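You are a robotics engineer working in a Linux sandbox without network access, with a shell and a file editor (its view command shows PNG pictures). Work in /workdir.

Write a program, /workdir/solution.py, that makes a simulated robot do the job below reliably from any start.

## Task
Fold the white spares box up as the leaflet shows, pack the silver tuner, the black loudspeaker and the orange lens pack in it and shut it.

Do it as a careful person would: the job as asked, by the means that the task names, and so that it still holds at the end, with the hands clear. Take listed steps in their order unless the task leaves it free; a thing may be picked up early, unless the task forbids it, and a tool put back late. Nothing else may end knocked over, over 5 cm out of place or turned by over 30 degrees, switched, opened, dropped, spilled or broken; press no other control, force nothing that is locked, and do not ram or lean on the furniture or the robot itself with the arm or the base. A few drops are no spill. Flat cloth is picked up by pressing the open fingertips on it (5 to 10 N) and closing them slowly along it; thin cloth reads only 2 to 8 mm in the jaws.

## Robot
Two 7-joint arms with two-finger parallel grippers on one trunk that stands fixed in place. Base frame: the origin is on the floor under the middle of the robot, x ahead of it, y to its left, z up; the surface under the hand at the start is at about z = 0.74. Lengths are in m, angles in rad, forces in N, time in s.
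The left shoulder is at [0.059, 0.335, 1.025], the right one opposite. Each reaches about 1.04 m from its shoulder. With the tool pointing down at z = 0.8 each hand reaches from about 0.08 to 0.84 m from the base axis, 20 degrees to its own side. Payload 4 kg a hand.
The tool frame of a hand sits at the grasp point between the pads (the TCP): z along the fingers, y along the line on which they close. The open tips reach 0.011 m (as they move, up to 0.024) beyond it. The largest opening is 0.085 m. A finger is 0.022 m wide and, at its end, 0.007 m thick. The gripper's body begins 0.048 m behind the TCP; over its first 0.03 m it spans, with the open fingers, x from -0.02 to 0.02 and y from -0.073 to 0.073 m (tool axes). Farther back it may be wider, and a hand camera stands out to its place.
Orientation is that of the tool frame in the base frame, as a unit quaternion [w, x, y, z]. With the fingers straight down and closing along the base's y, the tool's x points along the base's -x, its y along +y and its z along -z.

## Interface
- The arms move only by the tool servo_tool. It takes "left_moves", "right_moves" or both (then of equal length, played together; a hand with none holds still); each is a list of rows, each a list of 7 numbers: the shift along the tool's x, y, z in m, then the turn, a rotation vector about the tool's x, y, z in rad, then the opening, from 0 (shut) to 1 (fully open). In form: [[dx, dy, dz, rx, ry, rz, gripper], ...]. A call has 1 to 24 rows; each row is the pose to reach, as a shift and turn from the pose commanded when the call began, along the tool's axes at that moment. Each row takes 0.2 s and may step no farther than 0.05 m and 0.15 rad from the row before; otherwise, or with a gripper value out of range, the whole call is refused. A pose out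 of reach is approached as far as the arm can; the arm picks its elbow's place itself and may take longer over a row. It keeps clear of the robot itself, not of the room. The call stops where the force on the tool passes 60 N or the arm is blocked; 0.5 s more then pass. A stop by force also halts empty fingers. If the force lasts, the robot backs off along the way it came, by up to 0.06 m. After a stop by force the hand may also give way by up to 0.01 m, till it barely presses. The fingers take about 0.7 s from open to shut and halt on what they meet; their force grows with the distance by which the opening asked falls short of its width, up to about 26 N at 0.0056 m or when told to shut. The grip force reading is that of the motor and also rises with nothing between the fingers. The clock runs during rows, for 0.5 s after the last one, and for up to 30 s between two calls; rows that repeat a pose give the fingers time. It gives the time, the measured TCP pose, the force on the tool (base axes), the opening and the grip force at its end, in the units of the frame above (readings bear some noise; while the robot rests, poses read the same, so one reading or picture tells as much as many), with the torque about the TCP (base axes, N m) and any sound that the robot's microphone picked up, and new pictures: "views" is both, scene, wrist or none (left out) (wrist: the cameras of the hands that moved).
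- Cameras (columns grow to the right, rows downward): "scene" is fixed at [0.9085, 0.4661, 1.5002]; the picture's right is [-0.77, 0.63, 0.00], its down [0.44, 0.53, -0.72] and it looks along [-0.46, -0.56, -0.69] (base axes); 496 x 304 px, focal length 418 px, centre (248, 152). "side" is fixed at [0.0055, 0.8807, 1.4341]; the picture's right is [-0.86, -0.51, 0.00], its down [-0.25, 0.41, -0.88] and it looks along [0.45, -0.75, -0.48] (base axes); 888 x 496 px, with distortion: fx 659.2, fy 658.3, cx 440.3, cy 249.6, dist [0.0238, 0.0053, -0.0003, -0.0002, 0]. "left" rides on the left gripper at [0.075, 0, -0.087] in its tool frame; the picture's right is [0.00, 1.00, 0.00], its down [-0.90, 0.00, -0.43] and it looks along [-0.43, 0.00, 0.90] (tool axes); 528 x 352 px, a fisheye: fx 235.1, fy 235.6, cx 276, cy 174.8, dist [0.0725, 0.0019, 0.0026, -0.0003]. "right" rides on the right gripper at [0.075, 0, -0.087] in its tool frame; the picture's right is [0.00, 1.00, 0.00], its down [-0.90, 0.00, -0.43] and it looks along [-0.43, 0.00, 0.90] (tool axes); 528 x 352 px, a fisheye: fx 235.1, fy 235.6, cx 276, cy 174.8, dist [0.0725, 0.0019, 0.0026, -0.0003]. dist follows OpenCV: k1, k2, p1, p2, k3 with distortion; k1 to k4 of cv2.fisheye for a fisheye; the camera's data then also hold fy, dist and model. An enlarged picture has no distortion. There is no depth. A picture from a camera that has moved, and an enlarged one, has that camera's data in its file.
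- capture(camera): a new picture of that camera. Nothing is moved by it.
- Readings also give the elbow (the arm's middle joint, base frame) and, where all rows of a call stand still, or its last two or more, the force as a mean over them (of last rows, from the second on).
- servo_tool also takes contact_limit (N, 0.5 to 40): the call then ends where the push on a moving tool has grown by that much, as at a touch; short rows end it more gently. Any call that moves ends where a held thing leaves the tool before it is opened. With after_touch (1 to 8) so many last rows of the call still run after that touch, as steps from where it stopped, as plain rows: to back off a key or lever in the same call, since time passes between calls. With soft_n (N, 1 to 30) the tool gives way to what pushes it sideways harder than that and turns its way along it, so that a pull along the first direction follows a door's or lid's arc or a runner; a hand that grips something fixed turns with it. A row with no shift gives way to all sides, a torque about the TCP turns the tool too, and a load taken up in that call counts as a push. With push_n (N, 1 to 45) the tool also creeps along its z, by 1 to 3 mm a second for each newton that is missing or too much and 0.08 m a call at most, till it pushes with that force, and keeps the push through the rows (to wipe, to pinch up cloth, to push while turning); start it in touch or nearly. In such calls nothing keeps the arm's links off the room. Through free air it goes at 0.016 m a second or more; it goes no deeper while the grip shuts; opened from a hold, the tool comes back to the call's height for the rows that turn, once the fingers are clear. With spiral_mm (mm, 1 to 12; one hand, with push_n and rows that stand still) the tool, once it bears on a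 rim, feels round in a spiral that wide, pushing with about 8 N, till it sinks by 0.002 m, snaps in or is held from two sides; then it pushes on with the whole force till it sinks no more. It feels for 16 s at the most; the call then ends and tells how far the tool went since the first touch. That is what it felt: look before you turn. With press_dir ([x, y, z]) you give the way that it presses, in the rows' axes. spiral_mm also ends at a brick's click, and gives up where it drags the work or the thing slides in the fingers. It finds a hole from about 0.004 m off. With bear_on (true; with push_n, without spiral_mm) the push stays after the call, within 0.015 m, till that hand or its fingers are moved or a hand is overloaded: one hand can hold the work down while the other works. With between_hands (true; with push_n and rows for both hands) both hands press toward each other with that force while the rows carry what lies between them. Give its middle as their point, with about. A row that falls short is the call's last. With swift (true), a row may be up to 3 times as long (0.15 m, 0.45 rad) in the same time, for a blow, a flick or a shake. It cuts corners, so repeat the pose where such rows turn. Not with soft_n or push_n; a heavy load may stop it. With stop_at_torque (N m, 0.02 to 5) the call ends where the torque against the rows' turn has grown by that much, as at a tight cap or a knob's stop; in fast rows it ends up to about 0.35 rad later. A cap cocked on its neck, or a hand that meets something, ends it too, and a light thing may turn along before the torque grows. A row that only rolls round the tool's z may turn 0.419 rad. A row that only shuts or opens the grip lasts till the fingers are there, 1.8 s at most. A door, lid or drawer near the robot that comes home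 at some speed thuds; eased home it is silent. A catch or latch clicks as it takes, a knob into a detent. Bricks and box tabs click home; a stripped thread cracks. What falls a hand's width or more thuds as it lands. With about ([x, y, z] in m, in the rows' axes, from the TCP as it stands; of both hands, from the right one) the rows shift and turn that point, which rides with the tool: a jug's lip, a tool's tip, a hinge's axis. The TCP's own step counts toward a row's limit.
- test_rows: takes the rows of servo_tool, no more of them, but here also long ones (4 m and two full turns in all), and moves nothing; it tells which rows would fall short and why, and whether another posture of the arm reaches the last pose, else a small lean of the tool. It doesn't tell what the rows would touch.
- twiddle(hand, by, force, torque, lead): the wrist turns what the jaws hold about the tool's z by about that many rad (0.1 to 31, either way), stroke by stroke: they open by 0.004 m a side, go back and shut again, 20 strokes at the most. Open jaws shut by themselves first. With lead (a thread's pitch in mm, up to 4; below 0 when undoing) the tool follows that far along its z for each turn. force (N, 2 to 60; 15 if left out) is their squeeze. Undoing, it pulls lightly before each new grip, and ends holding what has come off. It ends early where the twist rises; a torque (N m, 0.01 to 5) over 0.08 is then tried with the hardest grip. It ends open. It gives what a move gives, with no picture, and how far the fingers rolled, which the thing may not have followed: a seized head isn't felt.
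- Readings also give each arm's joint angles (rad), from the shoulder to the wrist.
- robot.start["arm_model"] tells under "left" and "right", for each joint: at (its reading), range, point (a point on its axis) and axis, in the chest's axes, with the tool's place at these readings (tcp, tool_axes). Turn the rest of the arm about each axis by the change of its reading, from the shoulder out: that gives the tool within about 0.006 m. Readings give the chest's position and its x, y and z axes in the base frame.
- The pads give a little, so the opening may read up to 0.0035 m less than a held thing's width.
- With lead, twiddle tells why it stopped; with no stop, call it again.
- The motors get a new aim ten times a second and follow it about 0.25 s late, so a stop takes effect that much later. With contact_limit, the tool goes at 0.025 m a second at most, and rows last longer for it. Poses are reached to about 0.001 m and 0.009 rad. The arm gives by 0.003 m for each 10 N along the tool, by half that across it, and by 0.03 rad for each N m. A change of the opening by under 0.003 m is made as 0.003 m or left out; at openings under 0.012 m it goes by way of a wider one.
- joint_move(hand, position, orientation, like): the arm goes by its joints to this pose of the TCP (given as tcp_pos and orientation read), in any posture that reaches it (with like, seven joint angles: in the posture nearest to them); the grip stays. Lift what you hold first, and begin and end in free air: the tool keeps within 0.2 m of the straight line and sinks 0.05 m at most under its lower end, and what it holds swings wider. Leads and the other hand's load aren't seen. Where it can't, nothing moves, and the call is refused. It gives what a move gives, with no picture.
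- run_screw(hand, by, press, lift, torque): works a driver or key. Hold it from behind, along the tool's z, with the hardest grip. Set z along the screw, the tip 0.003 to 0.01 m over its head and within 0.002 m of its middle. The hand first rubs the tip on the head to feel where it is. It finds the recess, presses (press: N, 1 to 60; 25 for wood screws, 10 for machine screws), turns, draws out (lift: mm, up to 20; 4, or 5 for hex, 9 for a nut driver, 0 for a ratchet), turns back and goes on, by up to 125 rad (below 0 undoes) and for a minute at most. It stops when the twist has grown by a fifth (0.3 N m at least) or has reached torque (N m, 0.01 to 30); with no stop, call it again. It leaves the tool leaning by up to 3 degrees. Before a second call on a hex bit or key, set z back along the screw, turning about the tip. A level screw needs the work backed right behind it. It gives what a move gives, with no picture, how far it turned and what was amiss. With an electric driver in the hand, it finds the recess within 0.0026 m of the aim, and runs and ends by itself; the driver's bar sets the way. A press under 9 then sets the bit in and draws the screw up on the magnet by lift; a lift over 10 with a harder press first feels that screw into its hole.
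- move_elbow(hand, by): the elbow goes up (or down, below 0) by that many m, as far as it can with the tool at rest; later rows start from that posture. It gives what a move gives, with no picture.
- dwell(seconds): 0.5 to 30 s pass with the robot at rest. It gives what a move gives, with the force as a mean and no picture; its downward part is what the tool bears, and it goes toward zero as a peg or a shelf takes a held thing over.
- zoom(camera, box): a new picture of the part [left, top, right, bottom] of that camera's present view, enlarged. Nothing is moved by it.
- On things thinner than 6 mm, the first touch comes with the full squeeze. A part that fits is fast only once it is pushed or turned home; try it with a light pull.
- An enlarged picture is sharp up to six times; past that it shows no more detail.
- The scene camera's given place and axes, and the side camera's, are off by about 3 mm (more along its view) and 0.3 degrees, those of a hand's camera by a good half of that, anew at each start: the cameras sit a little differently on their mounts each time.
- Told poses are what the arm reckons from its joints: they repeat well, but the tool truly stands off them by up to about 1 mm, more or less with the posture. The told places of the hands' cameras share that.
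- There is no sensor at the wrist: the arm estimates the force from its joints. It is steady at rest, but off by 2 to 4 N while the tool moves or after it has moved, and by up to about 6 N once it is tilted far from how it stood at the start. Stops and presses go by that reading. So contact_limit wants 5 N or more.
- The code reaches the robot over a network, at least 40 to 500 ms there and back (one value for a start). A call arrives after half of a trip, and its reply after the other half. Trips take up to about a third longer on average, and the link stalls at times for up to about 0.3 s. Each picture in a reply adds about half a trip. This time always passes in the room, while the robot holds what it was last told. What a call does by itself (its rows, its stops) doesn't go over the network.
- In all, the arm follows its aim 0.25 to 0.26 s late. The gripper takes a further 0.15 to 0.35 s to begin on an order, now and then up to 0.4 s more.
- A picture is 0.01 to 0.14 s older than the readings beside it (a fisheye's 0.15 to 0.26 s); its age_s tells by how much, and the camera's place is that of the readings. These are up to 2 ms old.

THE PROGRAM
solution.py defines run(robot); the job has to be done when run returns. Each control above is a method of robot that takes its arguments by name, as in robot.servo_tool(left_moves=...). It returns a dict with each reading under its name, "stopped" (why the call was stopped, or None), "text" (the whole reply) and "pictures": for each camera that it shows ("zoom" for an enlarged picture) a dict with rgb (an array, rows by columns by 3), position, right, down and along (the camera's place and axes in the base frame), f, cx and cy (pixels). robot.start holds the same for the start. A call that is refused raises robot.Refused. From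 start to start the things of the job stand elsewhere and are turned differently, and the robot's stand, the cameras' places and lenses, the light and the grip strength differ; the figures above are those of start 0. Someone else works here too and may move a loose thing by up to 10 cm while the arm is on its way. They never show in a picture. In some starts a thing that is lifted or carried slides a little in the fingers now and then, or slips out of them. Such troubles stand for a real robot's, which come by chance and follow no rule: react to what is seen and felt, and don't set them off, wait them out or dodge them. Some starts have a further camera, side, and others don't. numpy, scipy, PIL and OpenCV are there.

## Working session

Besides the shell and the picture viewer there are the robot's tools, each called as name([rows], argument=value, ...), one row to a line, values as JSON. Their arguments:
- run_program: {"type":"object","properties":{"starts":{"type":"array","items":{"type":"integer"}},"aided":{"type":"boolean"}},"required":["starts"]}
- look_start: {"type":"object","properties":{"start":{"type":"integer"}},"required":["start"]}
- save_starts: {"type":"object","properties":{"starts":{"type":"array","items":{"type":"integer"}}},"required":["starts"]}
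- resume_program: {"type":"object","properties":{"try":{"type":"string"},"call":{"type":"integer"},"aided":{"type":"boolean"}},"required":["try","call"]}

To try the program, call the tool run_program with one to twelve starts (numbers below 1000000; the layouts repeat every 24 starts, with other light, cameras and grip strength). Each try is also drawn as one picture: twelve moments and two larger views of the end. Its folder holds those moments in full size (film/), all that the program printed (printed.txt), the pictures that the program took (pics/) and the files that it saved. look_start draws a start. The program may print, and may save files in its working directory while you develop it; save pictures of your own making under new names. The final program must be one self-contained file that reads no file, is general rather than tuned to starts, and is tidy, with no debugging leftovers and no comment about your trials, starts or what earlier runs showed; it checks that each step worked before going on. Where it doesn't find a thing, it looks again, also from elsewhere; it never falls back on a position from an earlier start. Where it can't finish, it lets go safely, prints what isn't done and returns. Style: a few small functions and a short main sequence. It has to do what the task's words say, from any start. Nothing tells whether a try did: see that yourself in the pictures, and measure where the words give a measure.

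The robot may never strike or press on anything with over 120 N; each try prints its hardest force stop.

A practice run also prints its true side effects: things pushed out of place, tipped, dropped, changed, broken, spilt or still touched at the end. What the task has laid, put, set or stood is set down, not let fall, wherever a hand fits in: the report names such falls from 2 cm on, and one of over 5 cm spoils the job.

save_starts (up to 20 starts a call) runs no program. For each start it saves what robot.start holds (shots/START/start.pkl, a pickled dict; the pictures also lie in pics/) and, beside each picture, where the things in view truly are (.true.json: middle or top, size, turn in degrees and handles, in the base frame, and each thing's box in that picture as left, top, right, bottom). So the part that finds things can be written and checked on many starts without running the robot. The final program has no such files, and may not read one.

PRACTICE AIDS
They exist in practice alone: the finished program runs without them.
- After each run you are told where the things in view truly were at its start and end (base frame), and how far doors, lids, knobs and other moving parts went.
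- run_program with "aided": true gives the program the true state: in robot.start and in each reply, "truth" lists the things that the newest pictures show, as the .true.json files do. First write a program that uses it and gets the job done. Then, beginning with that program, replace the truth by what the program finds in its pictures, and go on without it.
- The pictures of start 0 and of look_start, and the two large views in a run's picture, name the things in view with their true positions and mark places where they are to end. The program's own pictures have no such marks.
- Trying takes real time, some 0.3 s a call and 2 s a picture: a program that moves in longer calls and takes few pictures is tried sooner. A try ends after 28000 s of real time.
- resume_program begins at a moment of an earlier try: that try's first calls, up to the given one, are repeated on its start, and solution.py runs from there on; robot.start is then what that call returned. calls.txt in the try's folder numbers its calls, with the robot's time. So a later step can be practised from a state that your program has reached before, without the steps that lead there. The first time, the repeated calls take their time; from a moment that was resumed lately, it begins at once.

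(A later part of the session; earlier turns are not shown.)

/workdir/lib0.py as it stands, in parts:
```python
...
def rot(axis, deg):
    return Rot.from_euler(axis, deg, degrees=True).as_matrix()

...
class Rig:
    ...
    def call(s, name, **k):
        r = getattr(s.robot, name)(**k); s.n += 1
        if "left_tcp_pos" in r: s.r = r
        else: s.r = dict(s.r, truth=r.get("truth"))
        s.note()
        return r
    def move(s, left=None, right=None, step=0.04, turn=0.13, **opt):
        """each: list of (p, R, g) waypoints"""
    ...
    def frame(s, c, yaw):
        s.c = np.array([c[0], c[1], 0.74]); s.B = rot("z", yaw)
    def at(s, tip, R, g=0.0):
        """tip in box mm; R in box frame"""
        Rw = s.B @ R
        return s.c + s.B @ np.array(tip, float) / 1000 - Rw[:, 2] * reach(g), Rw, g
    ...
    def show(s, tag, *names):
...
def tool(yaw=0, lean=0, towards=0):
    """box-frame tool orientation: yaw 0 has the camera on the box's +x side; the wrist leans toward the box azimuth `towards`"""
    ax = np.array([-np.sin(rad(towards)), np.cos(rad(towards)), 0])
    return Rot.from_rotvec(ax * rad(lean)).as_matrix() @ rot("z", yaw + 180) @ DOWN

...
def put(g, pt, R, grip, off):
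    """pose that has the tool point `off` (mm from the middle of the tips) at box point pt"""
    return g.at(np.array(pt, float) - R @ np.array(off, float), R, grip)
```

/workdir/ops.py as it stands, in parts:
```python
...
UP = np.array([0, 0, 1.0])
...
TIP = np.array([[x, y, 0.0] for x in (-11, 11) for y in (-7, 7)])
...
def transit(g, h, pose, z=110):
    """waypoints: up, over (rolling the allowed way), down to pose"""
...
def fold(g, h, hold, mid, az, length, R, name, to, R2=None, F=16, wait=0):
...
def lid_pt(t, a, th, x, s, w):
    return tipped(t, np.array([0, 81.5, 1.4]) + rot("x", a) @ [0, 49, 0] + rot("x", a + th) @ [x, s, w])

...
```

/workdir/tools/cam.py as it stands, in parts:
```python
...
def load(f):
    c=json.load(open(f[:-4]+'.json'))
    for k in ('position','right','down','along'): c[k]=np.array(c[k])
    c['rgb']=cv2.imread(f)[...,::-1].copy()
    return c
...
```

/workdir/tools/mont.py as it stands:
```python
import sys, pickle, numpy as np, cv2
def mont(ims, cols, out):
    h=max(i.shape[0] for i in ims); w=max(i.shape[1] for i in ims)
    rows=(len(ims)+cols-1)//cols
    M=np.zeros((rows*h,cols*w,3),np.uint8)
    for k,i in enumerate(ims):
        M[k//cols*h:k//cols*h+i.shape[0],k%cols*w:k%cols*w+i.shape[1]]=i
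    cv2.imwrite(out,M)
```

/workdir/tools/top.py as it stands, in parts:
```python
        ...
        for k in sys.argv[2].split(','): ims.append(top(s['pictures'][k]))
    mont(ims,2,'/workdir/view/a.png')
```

resume_program(try="064_start0", call=156, aided=true)

```text
start 0: the program ran to its end; ended at 377 s after 55 calls; force stops 0; side effects: sb box lid is still touched; picture: runs/065_start0/film.png
truly, at the start (base frame, m): white spares box middle [0.559, -0.215, 0.741], turned -179.0 degrees; silver tuner middle [0.513, 0.183, 0.748], turned 106.0 degrees; white spares box inside top [0.559, -0.217, 0.743], turned -179.0 degrees; black loudspeaker middle [0.691, 0.078, 0.749], turned -34.0 degrees; orange lens pack middle [0.531, 0.071, 0.75], turned 28.0 degrees; white spares box right back ear middle [0.45, -0.323, 0.741], turned to 0.0 degrees (shut 90.0, open 0.0); white spares box right side middle [0.448, -0.217, 0.741], turned to 0.0 degrees (shut 90.0, open 0.0); white spares box back wall middle [0.561, -0.321, 0.741], turned to -0.0 degrees (shut 90.0, open 0.0); white spares box right lid wing middle [0.462, -0.428, 0.741], turned to 0.0 degrees (shut 90.0, open 0.0); black panel frame middle [0.516, 0.365, 0.744], turned -90.0 degrees; white spares box lid middle [0.563, -0.422, 0.741], turned to 0.0 degrees (shut 90.0, open 0.0); white spares box right front ear middle [0.446, -0.11, 0.741], turned to -0.0 degrees (shut 90.0, open 0.0); white spares box front wall middle [0.557, -0.109, 0.741], turned to -0.0 degrees (shut 90.0, open 0.0); white spares box left back ear middle [0.672, -0.319, 0.741], turned to 0.0 degrees (shut 90.0, open 0.0); white spares box left side middle [0.67, -0.213, 0.741], turned to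 0.0 degrees (shut 90.0, open 0.0); small diffuser middle [0.696, 0.355, 0.761], turned -90.0 degrees
truly, at the end (base frame, m): white spares box middle [0.53, -0.091, 0.741], turned -178.0 degrees; silver tuner middle [0.513, 0.183, 0.748], turned 106.0 degrees; white spares box inside top [0.53, -0.093, 0.743], turned -178.0 degrees; black loudspeaker middle [0.691, 0.078, 0.749], turned -34.0 degrees; orange lens pack middle [0.531, 0.071, 0.75], turned 28.0 degrees; white spares box lid middle [0.533, -0.158, 0.857], turned to 44.9 degrees (shut 90.0, open 0.0); white spares box lid flap middle [0.531, -0.106, 0.927], turned to 63.0 degrees (shut 90.0, open 0.0); white spares box right lid wing middle [0.454, -0.143, 0.852], turned to 101.5 degrees (shut 90.0, open 0.0); white spares box left lid wing middle [0.614, -0.136, 0.852], turned to 90.6 degrees (shut 90.0, open 0.0); white spares box wall top middle [0.527, -0.012, 0.791], turned to 86.9 degrees (shut 90.0, open 0.0); white spares box back wall middle [0.534, -0.181, 0.765], turned to 69.6 degrees (shut 90.0, open 0.0); white spares box inner wall middle [0.527, -0.016, 0.767], turned to 92.3 degrees (shut 90.0, open 0.0); white spares box front wall middle [0.527, -0.009, 0.766], turned to 89.4 degrees (shut 90.0, open 0.0); white spares box left back ear middle [0.592, -0.167, 0.766], turned to 88.7 degrees (shut 90.0, open 0.0); white spares box right back ear middle [0.474, -0.172, 0.766], turned to 88.3 degrees (shut 90.0, open 0.0); white spares box right front ear middle [0.47, -0.015, 0.766], turned to 89.6 degrees (shut 90.0, open 0.0)
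truly, parts that move: white spares box right back ear turns from 90 (shut) to 0 (open) degrees: 0 at the start, 0 to 90.1 on the way, 88.3 at the end; white spares box right side turns from 90 (shut) to 0 (open) degrees: 0 at the start, 0 to 90 on the way, 89.9 at the end; white spares box back wall turns from 90 (shut) to 0 (open) degrees: -0 at the start, -0 to 90.6 on the way, 69.6 at the end; white spares box right lid wing turns from 90 (shut) to 0 (open) degrees: 0 at the start, 0 to 171.8 on the way, 101.5 at the end; white spares box lid turns from 90 (shut) to 0 (open) degrees: 0 at the start, -1 to 65 on the way, 44.9 at the end; white spares box right front ear turns from 90 (shut) to 0 (open) degrees: -0 at the start, -0 to 89.7 on the way, 89.6 at the end; white spares box front wall turns from 90 (shut) to 0 (open) degrees: -0 at the start, -0 to 90.2 on the way, 89.4 at the end; white spares box left back ear turns from 90 (shut) to 0 (open) degrees: 0 at the start, 0 to 90.1 on the way, 88.7 at the end
RBE=90 
[9] 307s rel: L[0.5, -94.2, 17.2] F[-1, 0, -2] R[-0.2, 99.2, 190.6] F[0, -1, -1] box[0, -26, 59] y-178 t45 L=2 BW=43 
[12] 313s end: L[0.0, -78.4, 89.1] F[1, 1, -1] R[-0.3, 350.1, 200.1] F[-2, -2, 0] box[0, -1, 1] y-178 t0 L=-0 BW=31 RBE=87 
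[17] 327s under: L[-0.2, -93.1, 19.9] F[-1, 1, -2] R[0.4, 288.1, 28.6] F[-2, 2, -1] box[0, 0, 1] y-178 t0 
[19] 330s 65: L[-0.2, -93.2, 20.1] F[-1, 0, -1] R[0.3, 137.4, 51.7] F[-1, 4, -1] box[0, -1, 1] y-178 t0 L=3 BW=62 
[21] 332s 90: L[-0.3, -94.9, 19.9] F[-1, -3, 0] R[-0.2, 75.7, 67.6] F[-2, 5, 1] box[0, -2, 6] y-178 t3 L=20 LBE=90 BW=91 RBE=90 
[23] 333s th42: L[-0.4, -94.4, 19.8] F[-2, -2, -1] R[0.4, 68.0, 63.3] F[0, 5, -1] box[0, -2, 4] y-178 t2 L=36 
[25] 335s th52: L[-0.2, -94.2, 19.8] F[-2, -2, -1] R[-0.2, 66.1, 60.9] F[-2, 4, 1] box[0, -2, 1] y-177 t0 L=42 
[27] 336s th62: L[-0.0, -93.8, 19.8] F[-2, -2, -1] R[0.3, 64.6, 57.8] F[-1, 3, 0] box[0, -2, 1] y-178 t0 L=54 LF=50 
[29] 337s th72: L[0.2, -93.0, 19.9] F[-2, -1, -2] R[0.3, 63.0, 55.2] F[-2, 3, 2] box[0, -1, 1] y-178 t0 L=65 LF=50 
[31] 339s left up: L[0.1, -136.4, 53.3] F[1, 1, -1] R[0.5, 62.6, 55.0] F[-1, 0, 2] box[1, -10, 1] y-178 t0 L=63 
[33] 340s push: L[0.0, -100.9, 53.0] F[-1, 0, -1] R[0.4, 64.0, 55.7] F[1, 1, 4] box[1, -10, 1] y-177 t0 LF=59 
[35] 342s push: L[-0.1, -89.5, 53.3] F[0, -3, -2] R[0.5, 65.1, 58.0] F[1, 3, 7] box[1, -10, 1] y-177 t0 L=58 LF=78 
[37] 343s push: L[-0.1, -80.1, 53.1] F[0, -4, -1] R[0.3, 65.1, 59.1] F[1, 3, 10] box[1, -10, 1] y-177 t0 L=56 LF=92 
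[39] 344s th76: L[-0.2, -80.1, 53.0] F[0, -4, -1] R[-0.1, 63.8, 60.7] F[3, 4, 16] box[0, -9, 1] y-177 t0 LF=92 
[41] 346s th80: L[-0.2, -77.7, 53.8] F[0, -3, -1] R[-0.7, 62.8, 54.6] F[-1, 0, 8] box[1, -9, 1] y-177 t0 L=64 BW=83 LF=85 
[43] 347s off: L[1.1, -106.3, 102.4] F[1, 0, -2] R[-0.2, 63.0, 53.6] F[0, -1, 6] box[1, -9, 1] y-177 t0 L=60 BW=90 LF=44 
[45] 348s on: L[0.3, -60.5, 67.9] F[-1, -1, 0] R[-0.1, 63.6, 53.1] F[-2, 1, 5] box[1, -9, 1] y-177 t0 L=61 BW=81 LF=102 
[47] 350s press: L[0.4, -61.2, 45.4] F[1, -2, 0] R[-0.4, 64.0, 51.0] F[-2, 3, 4] box[1, -9, 1] y-177 t0 L=63 BW=82 LF=110 
[50] 355s right off: L[-0.0, -60.5, 45.9] F[1, 0, 1] R[-0.0, 76.6, 146.5] F[-1, 0, -1] box[0, -16, 1] y-178 t0 L=54 BW=78 LF=67 
[52] 356s up: L[-0.1, -60.9, 147.7] F[1, 1, -2] R[-0.2, 76.5, 146.8] F[-1, 0, -1] box[0, -16, 1] y-178 t0 L=45 BW=70 RBE=88 LF=63 
[54] 377s end: L[-0.3, -60.9, 147.5] F[1, 1, -2] R[-0.3, 76.6, 146.9] F[-1, 0, -2] box[0, -16, 1] y-178 t0 L=45 BW=70 LF=63
```

```bash
cd /workdir; python3 - <<'EOF'
import cv2,glob,sys
sys.path.insert(0,'tools')
from mont import *
fs=[f for f in sorted(glob.glob('runs/065_start0/pics/*_side.png')) if '/000_' not in f]
print(len(fs))
ims=[]
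for f in [fs[i] for i in (7,11,12,15,16,17,18,19,20)]:
    i=cv2.imread(f)[110:330,340:600]; i=cv2.resize(i,None,fx=2,fy=2,interpolation=cv2.INTER_CUBIC)
    cv2.putText(i,f.split('/')[-1][:-4],(3,14),0,0.45,(0,255,255)); ims.append(i)
mont(ims,3,'view/a.png')
EOF
```

```text
25
```

View /workdir/view/a.png

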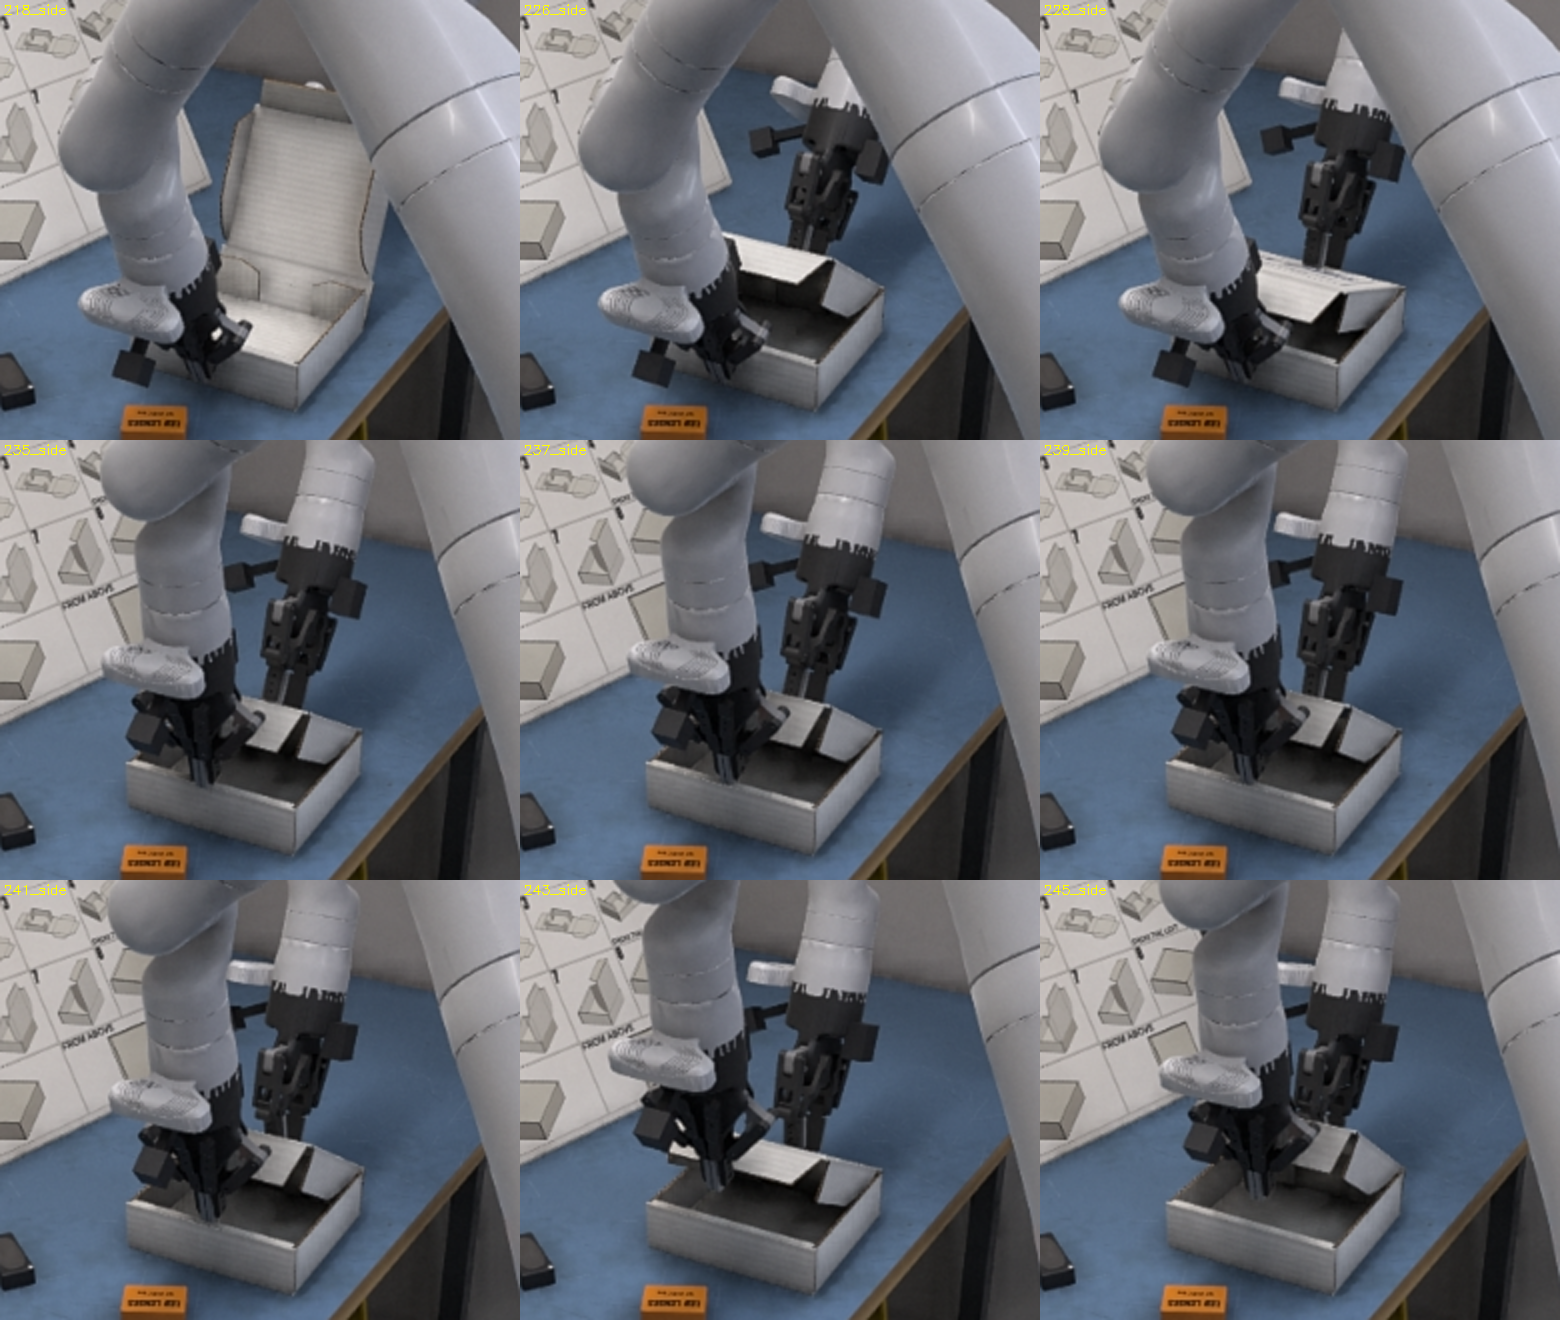

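```bash
cd /workdir
cat >> ops.py <<'EOF'

def on_lid(g, a, th, s, lean, off=0, yaw=-180):
    pt = lid_pt(0, a, th, 0, s, -1.4 - off); R = tool(yaw, lean, 90)
    k = TIP @ R.T @ (rot("x", a + th) @ UP); w = np.exp(k - k.max())
    return put(g, pt, R, 0, w @ TIP / w.sum())

def shut(g):
    L = lambda *a, **k: on_lid(g, *a, **k)
    stop = lambda y, z, lean=25: put(g, [0, y, z], tool(270, lean, -90), 0, [-11, 0, 0])
    g.move(left=transit(g, "left", stop(-100, 25), 90), right=transit(g, "right", g.at([0, 335, 45], tool(-180, 25, 90)), 150))
    g.move(left=[stop(-84, 25)], right=[g.at([0, 290, 40], tool(-180, 45, 90)), L(24, 0, 145, 58, 18)]); g.show("under")
    g.move(right=[L(35, 0, 145, 58), L(45, 0, 140, 60), L(55, 0, 130, 62), L(60, 0, 80, 62), L(65, 0, 45, 58)], step=0.02); g.show("65")
    g.move(right=[L(78, 0, 40, 52), L(89, 0, 40, 45), L(89, 15, 40, 45), L(89, 30, 42, 40)], step=0.01); g.show("90")
    for th in (45, 58, 66, 73):
        g.move(right=[L(89, th, 45, 30)] * 2, step=0.01); g.show(f"th{th}", "lid flap", "lid", "back wall")
    g.move(left=[stop(-125, 25), stop(-125, 56, 12)]); g.show("left up", "lid", "back wall")
    for y in (-90, -78, -67):
        g.move(left=[stop(y, 56, 12)] * 2, step=0.008); g.show("push", "lid flap", "lid", "back wall")
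    for th in (77, 81, 85):
        g.move(right=[L(89, th, 45, 30)] * 2, step=0.01); g.show(f"th{th}", "lid flap", "lid", "back wall")
    g.move(left=[stop(-95, 58, 12), stop(-95, 105, 12)]); g.show("off", "lid flap", "lid")
    g.move(left=[stop(-50, 100, 12), stop(-50, 70, 12)]); g.show("on", "lid")
    g.move(left=[stop(-50, 48, 12)] * 2, step=0.008); g.show("press", "lid", "lid flap", "back wall")
    g.call("dwell", seconds=3)
    g.move(right=[L(90, 88, 45, 30, 6), L(90, 88, 45, 30, 100)]); g.show("right off", "lid", "back wall")
    g.move(left=[stop(-50, 56, 12), stop(-50, 150, 12)]); g.show("up", "lid", "back wall")
    g.call("dwell", seconds=20); g.show("end", "lid", "back wall", "lid flap"); g.call("capture", camera="scene")
EOF
cat > e.py <<'EOF'
def run(robot):
    g = Rig(robot); g.eyes = "side"; g.frame([0.531, -0.1065], -178)
    shut(g)
EOF
cat lib0.py ops.py e.py > solution.py
```

```text
(no output)
```

resume_program(try="065_start0", call=168, aided=true)

```text
start 0: the program ran to its end; ended at 378 s after 45 calls; force stops 0; side effects: none; picture: runs/066_start0/film.png
truly, at the start (base frame, m): white spares box middle [0.559, -0.215, 0.741], turned -179.0 degrees; silver tuner middle [0.513, 0.183, 0.748], turned 106.0 degrees; white spares box inside top [0.559, -0.217, 0.743], turned -179.0 degrees; black loudspeaker middle [0.691, 0.078, 0.749], turned -34.0 degrees; orange lens pack middle [0.531, 0.071, 0.75], turned 28.0 degrees; white spares box right back ear middle [0.45, -0.323, 0.741], turned to 0.0 degrees (shut 90.0, open 0.0); white spares box right side middle [0.448, -0.217, 0.741], turned to 0.0 degrees (shut 90.0, open 0.0); white spares box back wall middle [0.561, -0.321, 0.741], turned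 to -0.0 degrees (shut 90.0, open 0.0); white spares box right lid wing middle [0.462, -0.428, 0.741], turned to 0.0 degrees (shut 90.0, open 0.0); black panel frame middle [0.516, 0.365, 0.744], turned -90.0 degrees; white spares box lid middle [0.563, -0.422, 0.741], turned to 0.0 degrees (shut 90.0, open 0.0); white spares box right front ear middle [0.446, -0.11, 0.741], turned to -0.0 degrees (shut 90.0, open 0.0); white spares box front wall middle [0.557, -0.109, 0.741], turned to -0.0 degrees (shut 90.0, open 0.0); white spares box left back ear middle [0.672, -0.319, 0.741], turned to 0.0 degrees (shut 90.0, open 0.0); white spares box left side middle [0.67, -0.213, 0.741], turned to 0.0 degrees (shut 90.0, open 0.0); small diffuser middle [0.696, 0.355, 0.761], turned -90.0 degrees
truly, at the end (base frame, m): white spares box middle [0.532, -0.102, 0.741], turned -178.0 degrees; silver tuner middle [0.513, 0.183, 0.748], turned 106.0 degrees; white spares box inside top [0.532, -0.103, 0.743], turned -178.0 degrees; black loudspeaker middle [0.691, 0.078, 0.749], turned -34.0 degrees; orange lens pack middle [0.531, 0.071, 0.75], turned 28.0 degrees; white spares box wall top middle [0.529, -0.023, 0.791], turned to 86.9 degrees (shut 90.0, open 0.0); white spares box lid middle [0.532, -0.109, 0.787], turned to 94.8 degrees (shut 90.0, open 0.0); white spares box inner wall middle [0.529, -0.027, 0.767], turned to 92.3 degrees (shut 90.0, open 0.0); white spares box front wall middle [0.529, -0.02, 0.766], turned to 89.4 degrees (shut 90.0, open 0.0); white spares box lid flap middle [0.53, -0.031, 0.764], turned to 84.9 degrees (shut 90.0, open 0.0); white spares box back wall middle [0.534, -0.184, 0.766], turned to 87.6 degrees (shut 90.0, open 0.0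); white spares box right front ear middle [0.472, -0.025, 0.766], turned to 89.6 degrees (shut 90.0, open 0.0); white spares box right back ear middle [0.475, -0.182, 0.766], turned to 89.4 degrees (shut 90.0, open 0.0); white spares box left back ear middle [0.593, -0.178, 0.766], turned to 89.4 degrees (shut 90.0, open 0.0); white spares box right lid wing middle [0.453, -0.109, 0.769], turned to 101.0 degrees (shut 90.0, open 0.0); white spares box left lid wing middle [0.613, -0.104, 0.768], turned to 91.9 degrees (shut 90.0, open 0.0)
truly, parts that move: white spares box right back ear turns from 90 (shut) to 0 (open) degrees: 0 at the start, 0 to 90.1 on the way, 89.4 at the end; white spares box right side turns from 90 (shut) to 0 (open) degrees: 0 at the start, 0 to 89.9 on the way, 89.9 at the end; white spares box back wall turns from 90 (shut) to 0 (open) degrees: -0 at the start, -0 to 90.5 on the way, 87.6 at the end; white spares box right lid wing turns from 90 (shut) to 0 (open) degrees: 0 at the start, 0 to 101.7 on the way, 101 at the end; white spares box lid turns from 90 (shut) to 0 (open) degrees: 0 at the start, -1 to 94.8 on the way, 94.8 at the end; white spares box right front ear turns from 90 (shut) to 0 (open) degrees: -0 at the start, -0 to 89.7 on the way, 89.6 at the end; white spares box front wall turns from 90 (shut) to 0 (open) degrees: -0 at the start, -0 to 90.2 on the way, 89.4 at the end; white spares box left back ear turns from 90 (shut) to 0 (open) degrees: 0 at the start, 0 to 90.1 on the way, 89.4 at the end
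[5] 326s under: L[0.5, -94.0, 21.4] F[0, 1, 0] R[0.5, 270.3, 56.9] F[-2, 1, -3] box[0, -1, 1] y-178 t0 WT=87 IW=92 FW=89 RFE=90 LF=50 LS=90 RS=90 LBE=89 RLW=102 LLW=92 
[7] 329s 65: L[0.3, -94.1, 21.6] F[0, 0, -1] R[0.1, 127.1, 80.6] F[-1, 0, -1] box[0, -1, 2] y-178 t0 RBE=88 BW=61 L=3 
[9] 331s 90: L[0.4, -95.4, 21.2] F[0, -2, 0] R[-0.8, 71.0, 84.5] F[-1, 5, 2] box[0, -3, 2] y-178 t0 RBE=90 BW=90 L=15 
[11] 333s th45: L[0.1, -95.5, 21.2] F[-1, -2, 0] R[0.2, 60.3, 81.0] F[-4, 5, 0] box[0, -3, 2] y-178 t1 LF=50 BW=90 L=33 
[13] 334s th58: L[0.1, -95.4, 21.2] F[0, -3, 0] R[-0.3, 49.7, 75.4] F[-1, 4, 0] box[0, -3, 1] y-178 t0 LF=50 BW=90 L=49 
[15] 335s th66: L[0.2, -95.2, 21.1] F[0, -2, 0] R[-0.3, 39.5, 73.2] F[-1, 4, 2] box[0, -3, 1] y-178 t0 LF=50 BW=90 L=60 
[17] 336s th73: L[0.2, -95.2, 21.1] F[0, -2, 0] R[-0.0, 35.8, 69.9] F[-2, 3, 0] box[0, -3, 1] y-178 t0 LF=50 BW=90 L=66 
[19] 338s left up: L[0.9, -136.5, 55.4] F[-1, 2, -1] R[0.3, 34.8, 69.5] F[-1, -1, 1] box[1, -5, 1] y-178 t0 BW=90 L=66 
[21] 339s push: L[0.6, -101.2, 54.6] F[1, 0, -2] R[0.3, 35.4, 69.7] F[0, 1, 2] box[0, -4, 1] y-178 t0 LF=53 BW=90 L=66 
[23] 341s push: L[0.0, -90.1, 54.4] F[0, -1, -1] R[0.2, 37.0, 72.0] F[0, 3, 7] box[0, -4, 1] y-178 t0 LF=73 BW=90 L=63 
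[25] 342s push: L[-0.4, -79.5, 54.0] F[1, -3, -1] R[-0.1, 37.6, 73.8] F[0, 4, 10] box[0, -4, 1] y-178 t0 LF=90 BW=90 L=60 
[27] 343s th77: L[-0.4, -80.1, 53.0] F[0, -3, -1] R[-0.3, 36.9, 73.4] F[2, 6, 15] box[0, -4, 1] y-178 t0 LF=89 BW=90 L=60 
[29] 344s th81: L[-0.4, -81.2, 52.2] F[0, -4, -1] R[-0.6, 36.5, 72.9] F[3, 7, 19] box[-1, -4, 1] y-178 t0 LF=89 BW=90 L=61 
[31] 345s th85: L[0.5, -78.2, 54.3] F[0, -2, -3] R[-1.8, 34.5, 63.9] F[-1, 3, 10] box[-1, -5, 1] y-178 t0 LF=111 BW=90 L=73 
[33] 347s off: L[0.1, -106.3, 103.2] F[1, 0, 0] R[-1.3, 33.3, 62.0] F[-1, 2, 6] box[0, -5, 1] y-178 t0 LF=97 L=76 
[35] 349s on: L[0.6, -60.8, 69.5] F[0, 0, -1] R[0.0, 32.1, 59.7] F[-1, 2, 0] box[-1, -4, 1] y-178 t0 LF=90 BW=87 L=88 
[37] 351s press: L[0.1, -60.6, 47.0] F[0, 0, -1] R[0.1, 32.1, 59.7] F[-1, 2, 0] box[-1, -4, 1] y-178 t0 LF=85 BW=88 L=95 
[40] 356s right off: L[0.2, -60.8, 47.1] F[0, 0, -1] R[0.0, 33.7, 157.2] F[-2, 1, -3] box[-1, -4, 1] y-178 t0 BW=88 L=95 
[42] 357s up: L[-0.0, -61.0, 149.2] F[0, 0, -2] R[0.0, 34.1, 156.7] F[-2, 1, -3] box[-1, -4, 1] y-178 t0 BW=88 L=95 
[44] 378s end: L[-0.0, -60.9, 149.2] F[0, 1, -1] R[0.0, 34.1, 156.8] F[-2, 1, -3] box[-1, -4, 1] y-178 t0 LF=85 BW=88 L=95
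```

```bash
cd /workdir
cp ops.py ops_066.py; cp lib0.py lib0_066.py
python3 - <<'EOF'
import cv2,glob,sys
sys.path.insert(0,'tools')
from mont import *
fs=[f for f in sorted(glob.glob('runs/066_start0/pics/*_side.png')) if '/000_' not in f]
ims=[]
for f in [fs[i] for i in (10,13,-1)]:
    i=cv2.imread(f)[110:330,340:600]; i=cv2.resize(i,None,fx=2,fy=2,interpolation=cv2.INTER_CUBIC)
    cv2.putText(i,f.split('/')[-1][:-4],(3,14),0,0.45,(0,255,255)); ims.append(i)
mont(ims,3,'view/a.png')
EOF
cat tools/top.py tools/cam.py; python3 - <<'EOF'
import pickle
s=pickle.load(open('/workdir/shots/0/start.pkl','rb'))
print(s.keys()); print(s['arm_model']); print({k:(v if k!='rgb' else v.shape) for k,v in s['pictures']['left'].items()})
EOF
```

```text
import sys,pickle; sys.path.insert(0,'/workdir/tools')
import numpy as np, cv2
from mont import mont
def project(c, P):
    d = np.asarray(P, float) - c["position"]
    x, y, z = d @ np.array(c["right"]), d @ np.array(c["down"]), d @ np.array(c["along"])
    if c.get("model") == "fisheye":
        r = np.hypot(x, y) + 1e-12; t = np.arctan2(r, z); k = c["dist"]
        s = t * (1 + k[0] * t**2 + k[1] * t**4 + k[2] * t**6 + k[3] * t**8) / r
        u, v = x * s, y * s
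    else:
        u, v = x / z, y / z
        if c.get("dist") is not None:
            k=c["dist"]; r2=u*u+v*v; s=1+k[0]*r2+k[1]*r2*r2; u,v=u*s,v*s
        u=np.where(z>0,u,1e3)
    return np.stack([c["cx"] + c["f"] * u, c["cy"] + c.get("fy", c["f"]) * v], -1)
def top(c, x0=0.2,x1=1.2,y0=-1.0,y1=0.6,res=0.0025,z=0.74):
    X,Y=np.meshgrid(np.arange(x1,x0,-res),np.arange(y1,y0,-res),indexing='ij')
    uv=project(c,np.dstack([X,Y,np.full_like(X,z)])).astype(np.float32)
    im=cv2.remap(np.ascontiguousarray(c['rgb'][:,:,::-1]),uv[...,0],uv[...,1],cv2.INTER_LINEAR)
    for y in np.arange(-1,1,0.1):
        j=int((y1-y)/res); cv2.line(im,(j,0),(j,6),(0,255,255)); cv2.putText(im,f'{y:.1f}',(j-12,16),0,0.3,(0,255,255))
    for x in np.arange(0,1.5,0.1):
        i=int((x1-x)/res); cv2.line(im,(0,i),(6,i),(0,255,255)); cv2.putText(im,f'{x:.1f}',(8,i+3),0,0.3,(0,255,255))
    return im
if __name__=='__main__':
    ims=[]
    for n in eval(sys.argv[1]):
        s=pickle.load(open(f'/workdir/shots/{n}/start.pkl','rb'))
        for k in sys.argv[2].split(','): ims.append(top(s['pictures'][k]))
    mont(ims,2,'/workdir/view/a.png')
import numpy as np, cv2, json
def load(f):
    c=json.load(open(f[:-4]+'.json'))
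    for k in ('position','right','down','along'): c[k]=np.array(c[k])
    c['rgb']=cv2.imread(f)[...,::-1].copy()
    return c
def project(c,P):
    d=np.asarray(P,float)-c['position']
    x,y,z=d@c['right'],d@c['down'],d@c['along']
    if c.get('model')=='fisheye':
        r=np.hypot(x,y)+1e-12; t=np.arctan2(r,z); k=c['dist']
        s=t*(1+k[0]*t**2+k[1]*t**4+k[2]*t**6+k[3]*t**8)/r
        u,v=x*s,y*s
    else:
        u,v=x/z,y/z
        if 'dist' in c:
            k=c['dist']; r2=u*u+v*v; s=1+k[0]*r2+k[1]*r2*r2
            u,v=u*s+2*k[2]*u*v+k[3]*(r2+2*u*u),v*s+k[2]*(r2+2*v*v)+2*k[3]*u*v
    return np.stack([c['cx']+c['f']*u,c['cy']+c.get('fy',c['f'])*v],-1)
dict_keys(['stopped', 'text', 'time', 'left_tcp_pos', 'left_orientation', 'left_contact_force', 'left_torque', 'left_gripper_width', 'left_grip_force', 'left_joint angles', 'left_elbow', 'right_tcp_pos', 'right_orientation', 'right_contact_force', 'right_torque', 'right_gripper_width', 'right_grip_force', 'right_joint angles', 'right_elbow', 'chest position', 'chest axes', 'pictures', 'arm_model'])
{'left': {'at': [-0.17523, 0.46077, -0.72082, 1.36921, 0.30107, 1.4214, 2.60647], 'range': [[-3.05433, 3.05433], [-2.19911, 2.19911], [-3.05433, 3.05433], [0.03491, 2.53073], [-3.05433, 3.05433], [-2.04204, 2.04204], [-3.05433, 3.05433]], 'point': [[0.06, 0.33, -0.1284], [0.0591, 0.3353, 0.0], [0.1501, 0.3579, 0.1884], [0.2393, 0.3688, 0.3787], [0.4135, 0.2579, 0.3498], [0.5034, 0.2041, 0.3341], [0.5034, 0.2039, 0.1667]], 'axis': [[0.0, 0.0, -1.0], [-0.1743, 0.9847, 0.0], [0.4379, 0.0775, 0.8957], [0.4512, 0.8428, -0.2935], [0.8496, -0.5063, -0.1479], [0.5119, 0.859, -0.0003], [0.0006, -0.0007, -1.0]], 'slides': [False, False, False, False, False, False, False], 'tcp': [0.5035, 0.2038, 0.0246], 'tool_axes': [[-1.0, 0.0024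, -0.0006], [0.0024, 1.0, -0.0007], [0.0006, -0.0007, -1.0]]}, 'right': {'at': [-0.73199, 0.63355, -1.46084, 1.55387, 0.62989, 1.51861, 2.4014], 'range': [[-3.05433, 3.05433], [-2.19911, 2.19911], [-3.05433, 3.05433], [0.03491, 2.53073], [-3.05433, 3.05433], [-2.04204, 2.04204], [-3.05433, 3.05433]], 'point': [[0.06, -0.33, -0.1284], [0.0564, -0.334, 0.0], [0.1448, -0.422, 0.1696], [0.2341, -0.5013, 0.3429], [0.3845, -0.357, 0.3359], [0.4625, -0.2855, 0.3305], [0.4624, -0.2853, 0.163]], 'axis': [[0.0, 0.0, 1.0], [0.6684, 0.7438, 0.0], [-0.4404, 0.3957, -0.8059], [-0.5225, 0.617, 0.5884], [-0.7374, -0.6735, 0.0514], [-0.6744, 0.7384, 0.0002], [-0.0004, -0.0007, 1.0]], 'slides': [False, False, False, False, False, False, False], 'tcp': [0.4625, -0.2852, 0.021], 'tool_axes': [[-1.0, 0.0001, -0.0004], [0.0001, 1.0, 0.0007], [0.0004, 0.0007, -1.0]]}}
{'position': array([0.4286, 0.2038, 1.1371]), 'right': array([1.9e-03, 1.0e+00, 8.0e-04]), 'down': array([ 0.9027, -0.0021,  0.4302]), 'along': array([ 4.302e-01, -1.000e-04, -9.027e-01]), 'f': 235.1, 'cx': 276.0, 'cy': 174.8, 'fy': 235.6, 'dist': array([ 0.0725,  0.0019,  0.0026, -0.0003]), 'model': 'fisheye', 'age_s': 0.183, 'rgb': (352, 528, 3)}
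```

View /workdir/view/a.png

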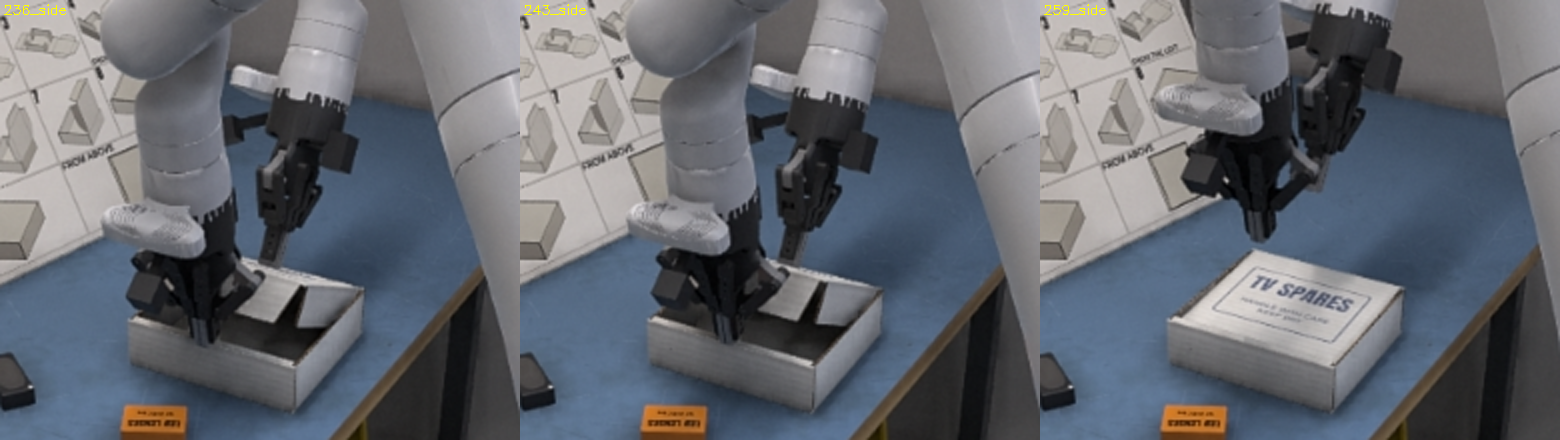

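```bash
cd /workdir
python3 - <<'EOF'
import json,glob,collections,pickle,numpy as np
names=collections.Counter(); ex={}
for n in range(24):
    T={}
    for f in glob.glob(f'shots/{n}/pics/*.true.json'):
        for t in json.load(open(f)): T[t['name']]=t
    for k,t in T.items():
        if 'spares' not in k: names[k]+=1; ex[k]=t.get('size')
    s=pickle.load(open(f'shots/{n}/start.pkl','rb'))
    l=T.get('leaflet'); b=T['white spares box']
    oth=[(k[:14],t['centre'][:2]) for k,t in T.items() if 'centre' in t and 'spares' not in k and k not in('leaflet','silver tuner','black loudspeaker','orange lens pack')]
    print(n,b['centre'][:2],b['yaw'],'leaf',l and (l['centre'],l['yaw'],l.get('tilt'),l['size']),np.round(s['left_tcp_pos'],2),np.round(s['right_tcp_pos'],2),np.round(s['chest position'],3), 'side' in s['pictures'])
for k in names: print(k,names[k],ex[k])
EOF
python3 - <<'EOF'
import sys,cv2; sys.path.insert(0,'/workdir/tools')
from mont import mont
ims=[cv2.resize(cv2.imread(f'/workdir/shots/{n}/pics/000_left.png'),None,fx=0.72,fy=0.72,interpolation=cv2.INTER_AREA) for n in range(0,24,2)]
mont(ims,4,'/workdir/view/a.png')
EOF
```

```text
Traceback (most recent call last):
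  File "<stdin>", line 6, in <module>
TypeError: string indices must be integers, not 'str'
```

View /workdir/view/a.png

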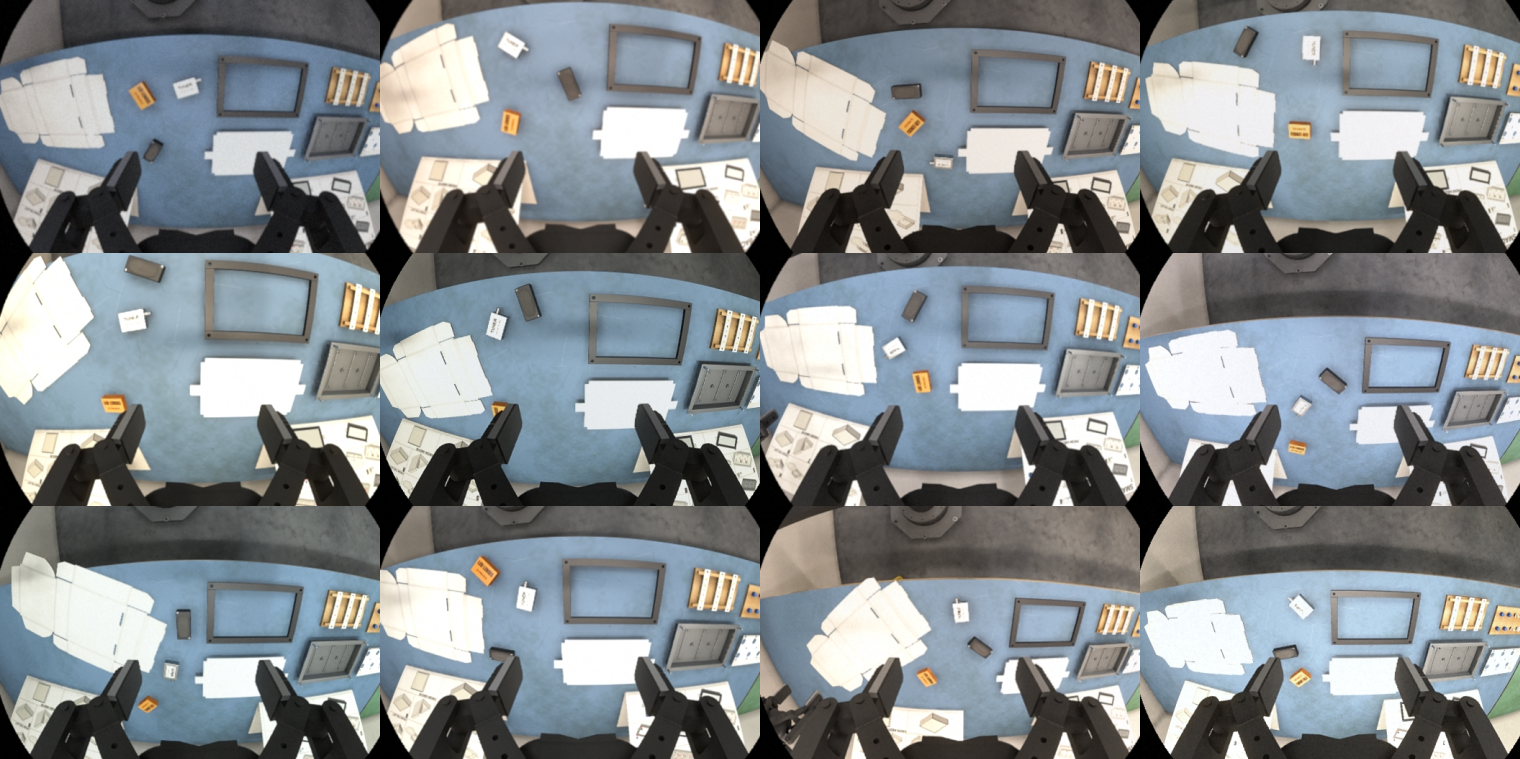

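```bash
cd /workdir; cat > tools/truth.py <<'EOF'
import json,glob,pickle
def truth(n):
    T={}
    for f in glob.glob(f'/workdir/shots/{n}/pics/*.true.json'):
        d=json.load(open(f))
        for t in (d if isinstance(d,list) else d['things']): T[t['name']]=t
    return T
def start(n): return pickle.load(open(f'/workdir/shots/{n}/start.pkl','rb'))
EOF
python3 - <<'EOF'
import sys; sys.path.insert(0,'tools')
from truth import *
import collections,numpy as np
names=collections.Counter(); ex={}
for n in range(24):
    T=truth(n)
    for k,t in T.items():
        if 'spares' not in k: names[k]+=1; ex[k]=t.get('size')
    s=start(n)
    l=T.get('leaflet'); b=T['white spares box']
    print(n,b['centre'][:2],b['yaw'],'leaf',l and (l['centre'][:2],l['yaw'],l.get('tilt')),np.round(s['left_tcp_pos'],2),np.round(s['right_tcp_pos'],2),np.round(s['chest position'][2],3), int('side' in s['pictures']))
for k in names: print(k,names[k],ex[k])
EOF
```

```text
0 [0.559, -0.215] -179.0 leaf None [0.5  0.2  1.05] [ 0.46 -0.29  1.05] 1.025 1
1 [0.618, -0.093] 133.0 leaf None [0.49 0.22 0.98] [ 0.44 -0.13  1.07] 1.025 1
2 [0.505, -0.282] -172.0 leaf None [0.53 0.14 1.03] [ 0.53 -0.36  0.98] 1.025 1
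3 [0.562, -0.215] 176.0 leaf None [0.45 0.11 1.07] [ 0.55 -0.31  0.98] 1.025 1
4 [0.526, -0.114] 152.0 leaf None [0.47 0.27 1.04] [ 0.44 -0.12  1.08] 1.025 1
5 [0.543, -0.268] 147.0 leaf None [0.44 0.13 1.08] [ 0.48 -0.4   1.07] 1.025 1
6 [0.527, -0.063] 168.0 leaf None [0.46 0.29 1.05] [ 0.44 -0.14  1.07] 1.025 1
7 [0.503, -0.184] 142.0 leaf None [0.45 0.11 1.06] [ 0.47 -0.27  1.03] 1.025 1
8 [0.497, -0.181] -153.0 leaf None [0.54 0.24 0.99] [ 0.49 -0.24  1.04] 1.025 1
9 [0.583, -0.058] -162.0 leaf None [0.46 0.3  1.08] [ 0.44 -0.13  1.04] 1.025 1
10 [0.627, -0.091] -170.0 leaf None [0.53 0.33 1.01] [ 0.52 -0.17  0.98] 1.025 1
11 [0.597, -0.199] 153.0 leaf None [0.51 0.19 0.99] [ 0.5  -0.22  0.99] 1.025 1
12 [0.489, -0.119] 174.0 leaf ([0.819, -0.206], -101.0, 0) [0.46 0.29 1.07] [ 0.53 -0.1   0.99] 1.025 1
13 [0.569, -0.141] 162.0 leaf None [0.51 0.18 0.98] [ 0.49 -0.24  1.07] 1.025 1
14 [0.6, -0.157] -178.0 leaf None [0.49 0.24 1.05] [ 0.5  -0.21  1.06] 1.025 1
15 [0.481, -0.183] -179.0 leaf None [0.43 0.17 1.06] [ 0.47 -0.28  1.02] 1.025 1
16 [0.59, -0.095] 156.0 leaf None [0.51 0.18 1.02] [ 0.48 -0.26  0.99] 1.025 1
17 [0.603, -0.179] -142.0 leaf None [0.51 0.18 1.03] [ 0.5  -0.21  0.98] 1.025 1
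18 [0.563, -0.049] 168.0 leaf None [0.51 0.39 1.03] [ 0.52 -0.15  1.02] 1.025 1
19 [0.637, -0.215] -166.0 leaf None [0.5  0.21 1.01] [ 0.46 -0.3   1.02] 1.025 1
20 [0.559, -0.072] -149.0 leaf None [0.41 0.2  1.08] [ 0.54 -0.09  1.01] 1.025 1
21 [0.553, -0.108] -166.0 leaf None [0.42 0.18 1.08] [ 0.42 -0.18  1.08] 1.025 1
22 [0.636, -0.137] -178.0 leaf None [0.49 0.32 1.06] [ 0.52 -0.15  0.99] 1.025 1
23 [0.684, -0.292] 171.0 leaf None [0.53 0.13 0.98] [ 0.44 -0.32  1.07] 1.025 1
silver tuner 24 [0.064, 0.038, 0.017]
black loudspeaker 24 [0.07, 0.032, 0.019]
orange lens pack 24 [0.056, 0.04, 0.02]
black panel frame 18 [0.228, 0.148, 0.009]
small diffuser 10 [0.266, 0.142, 0.002]
plate rest 5 [0.15, 0.1, 0.02]
leaflet 1 [0.42, 0.193, 0.265]
short light strip 1 [0.018, 0.102, 0.003]
```

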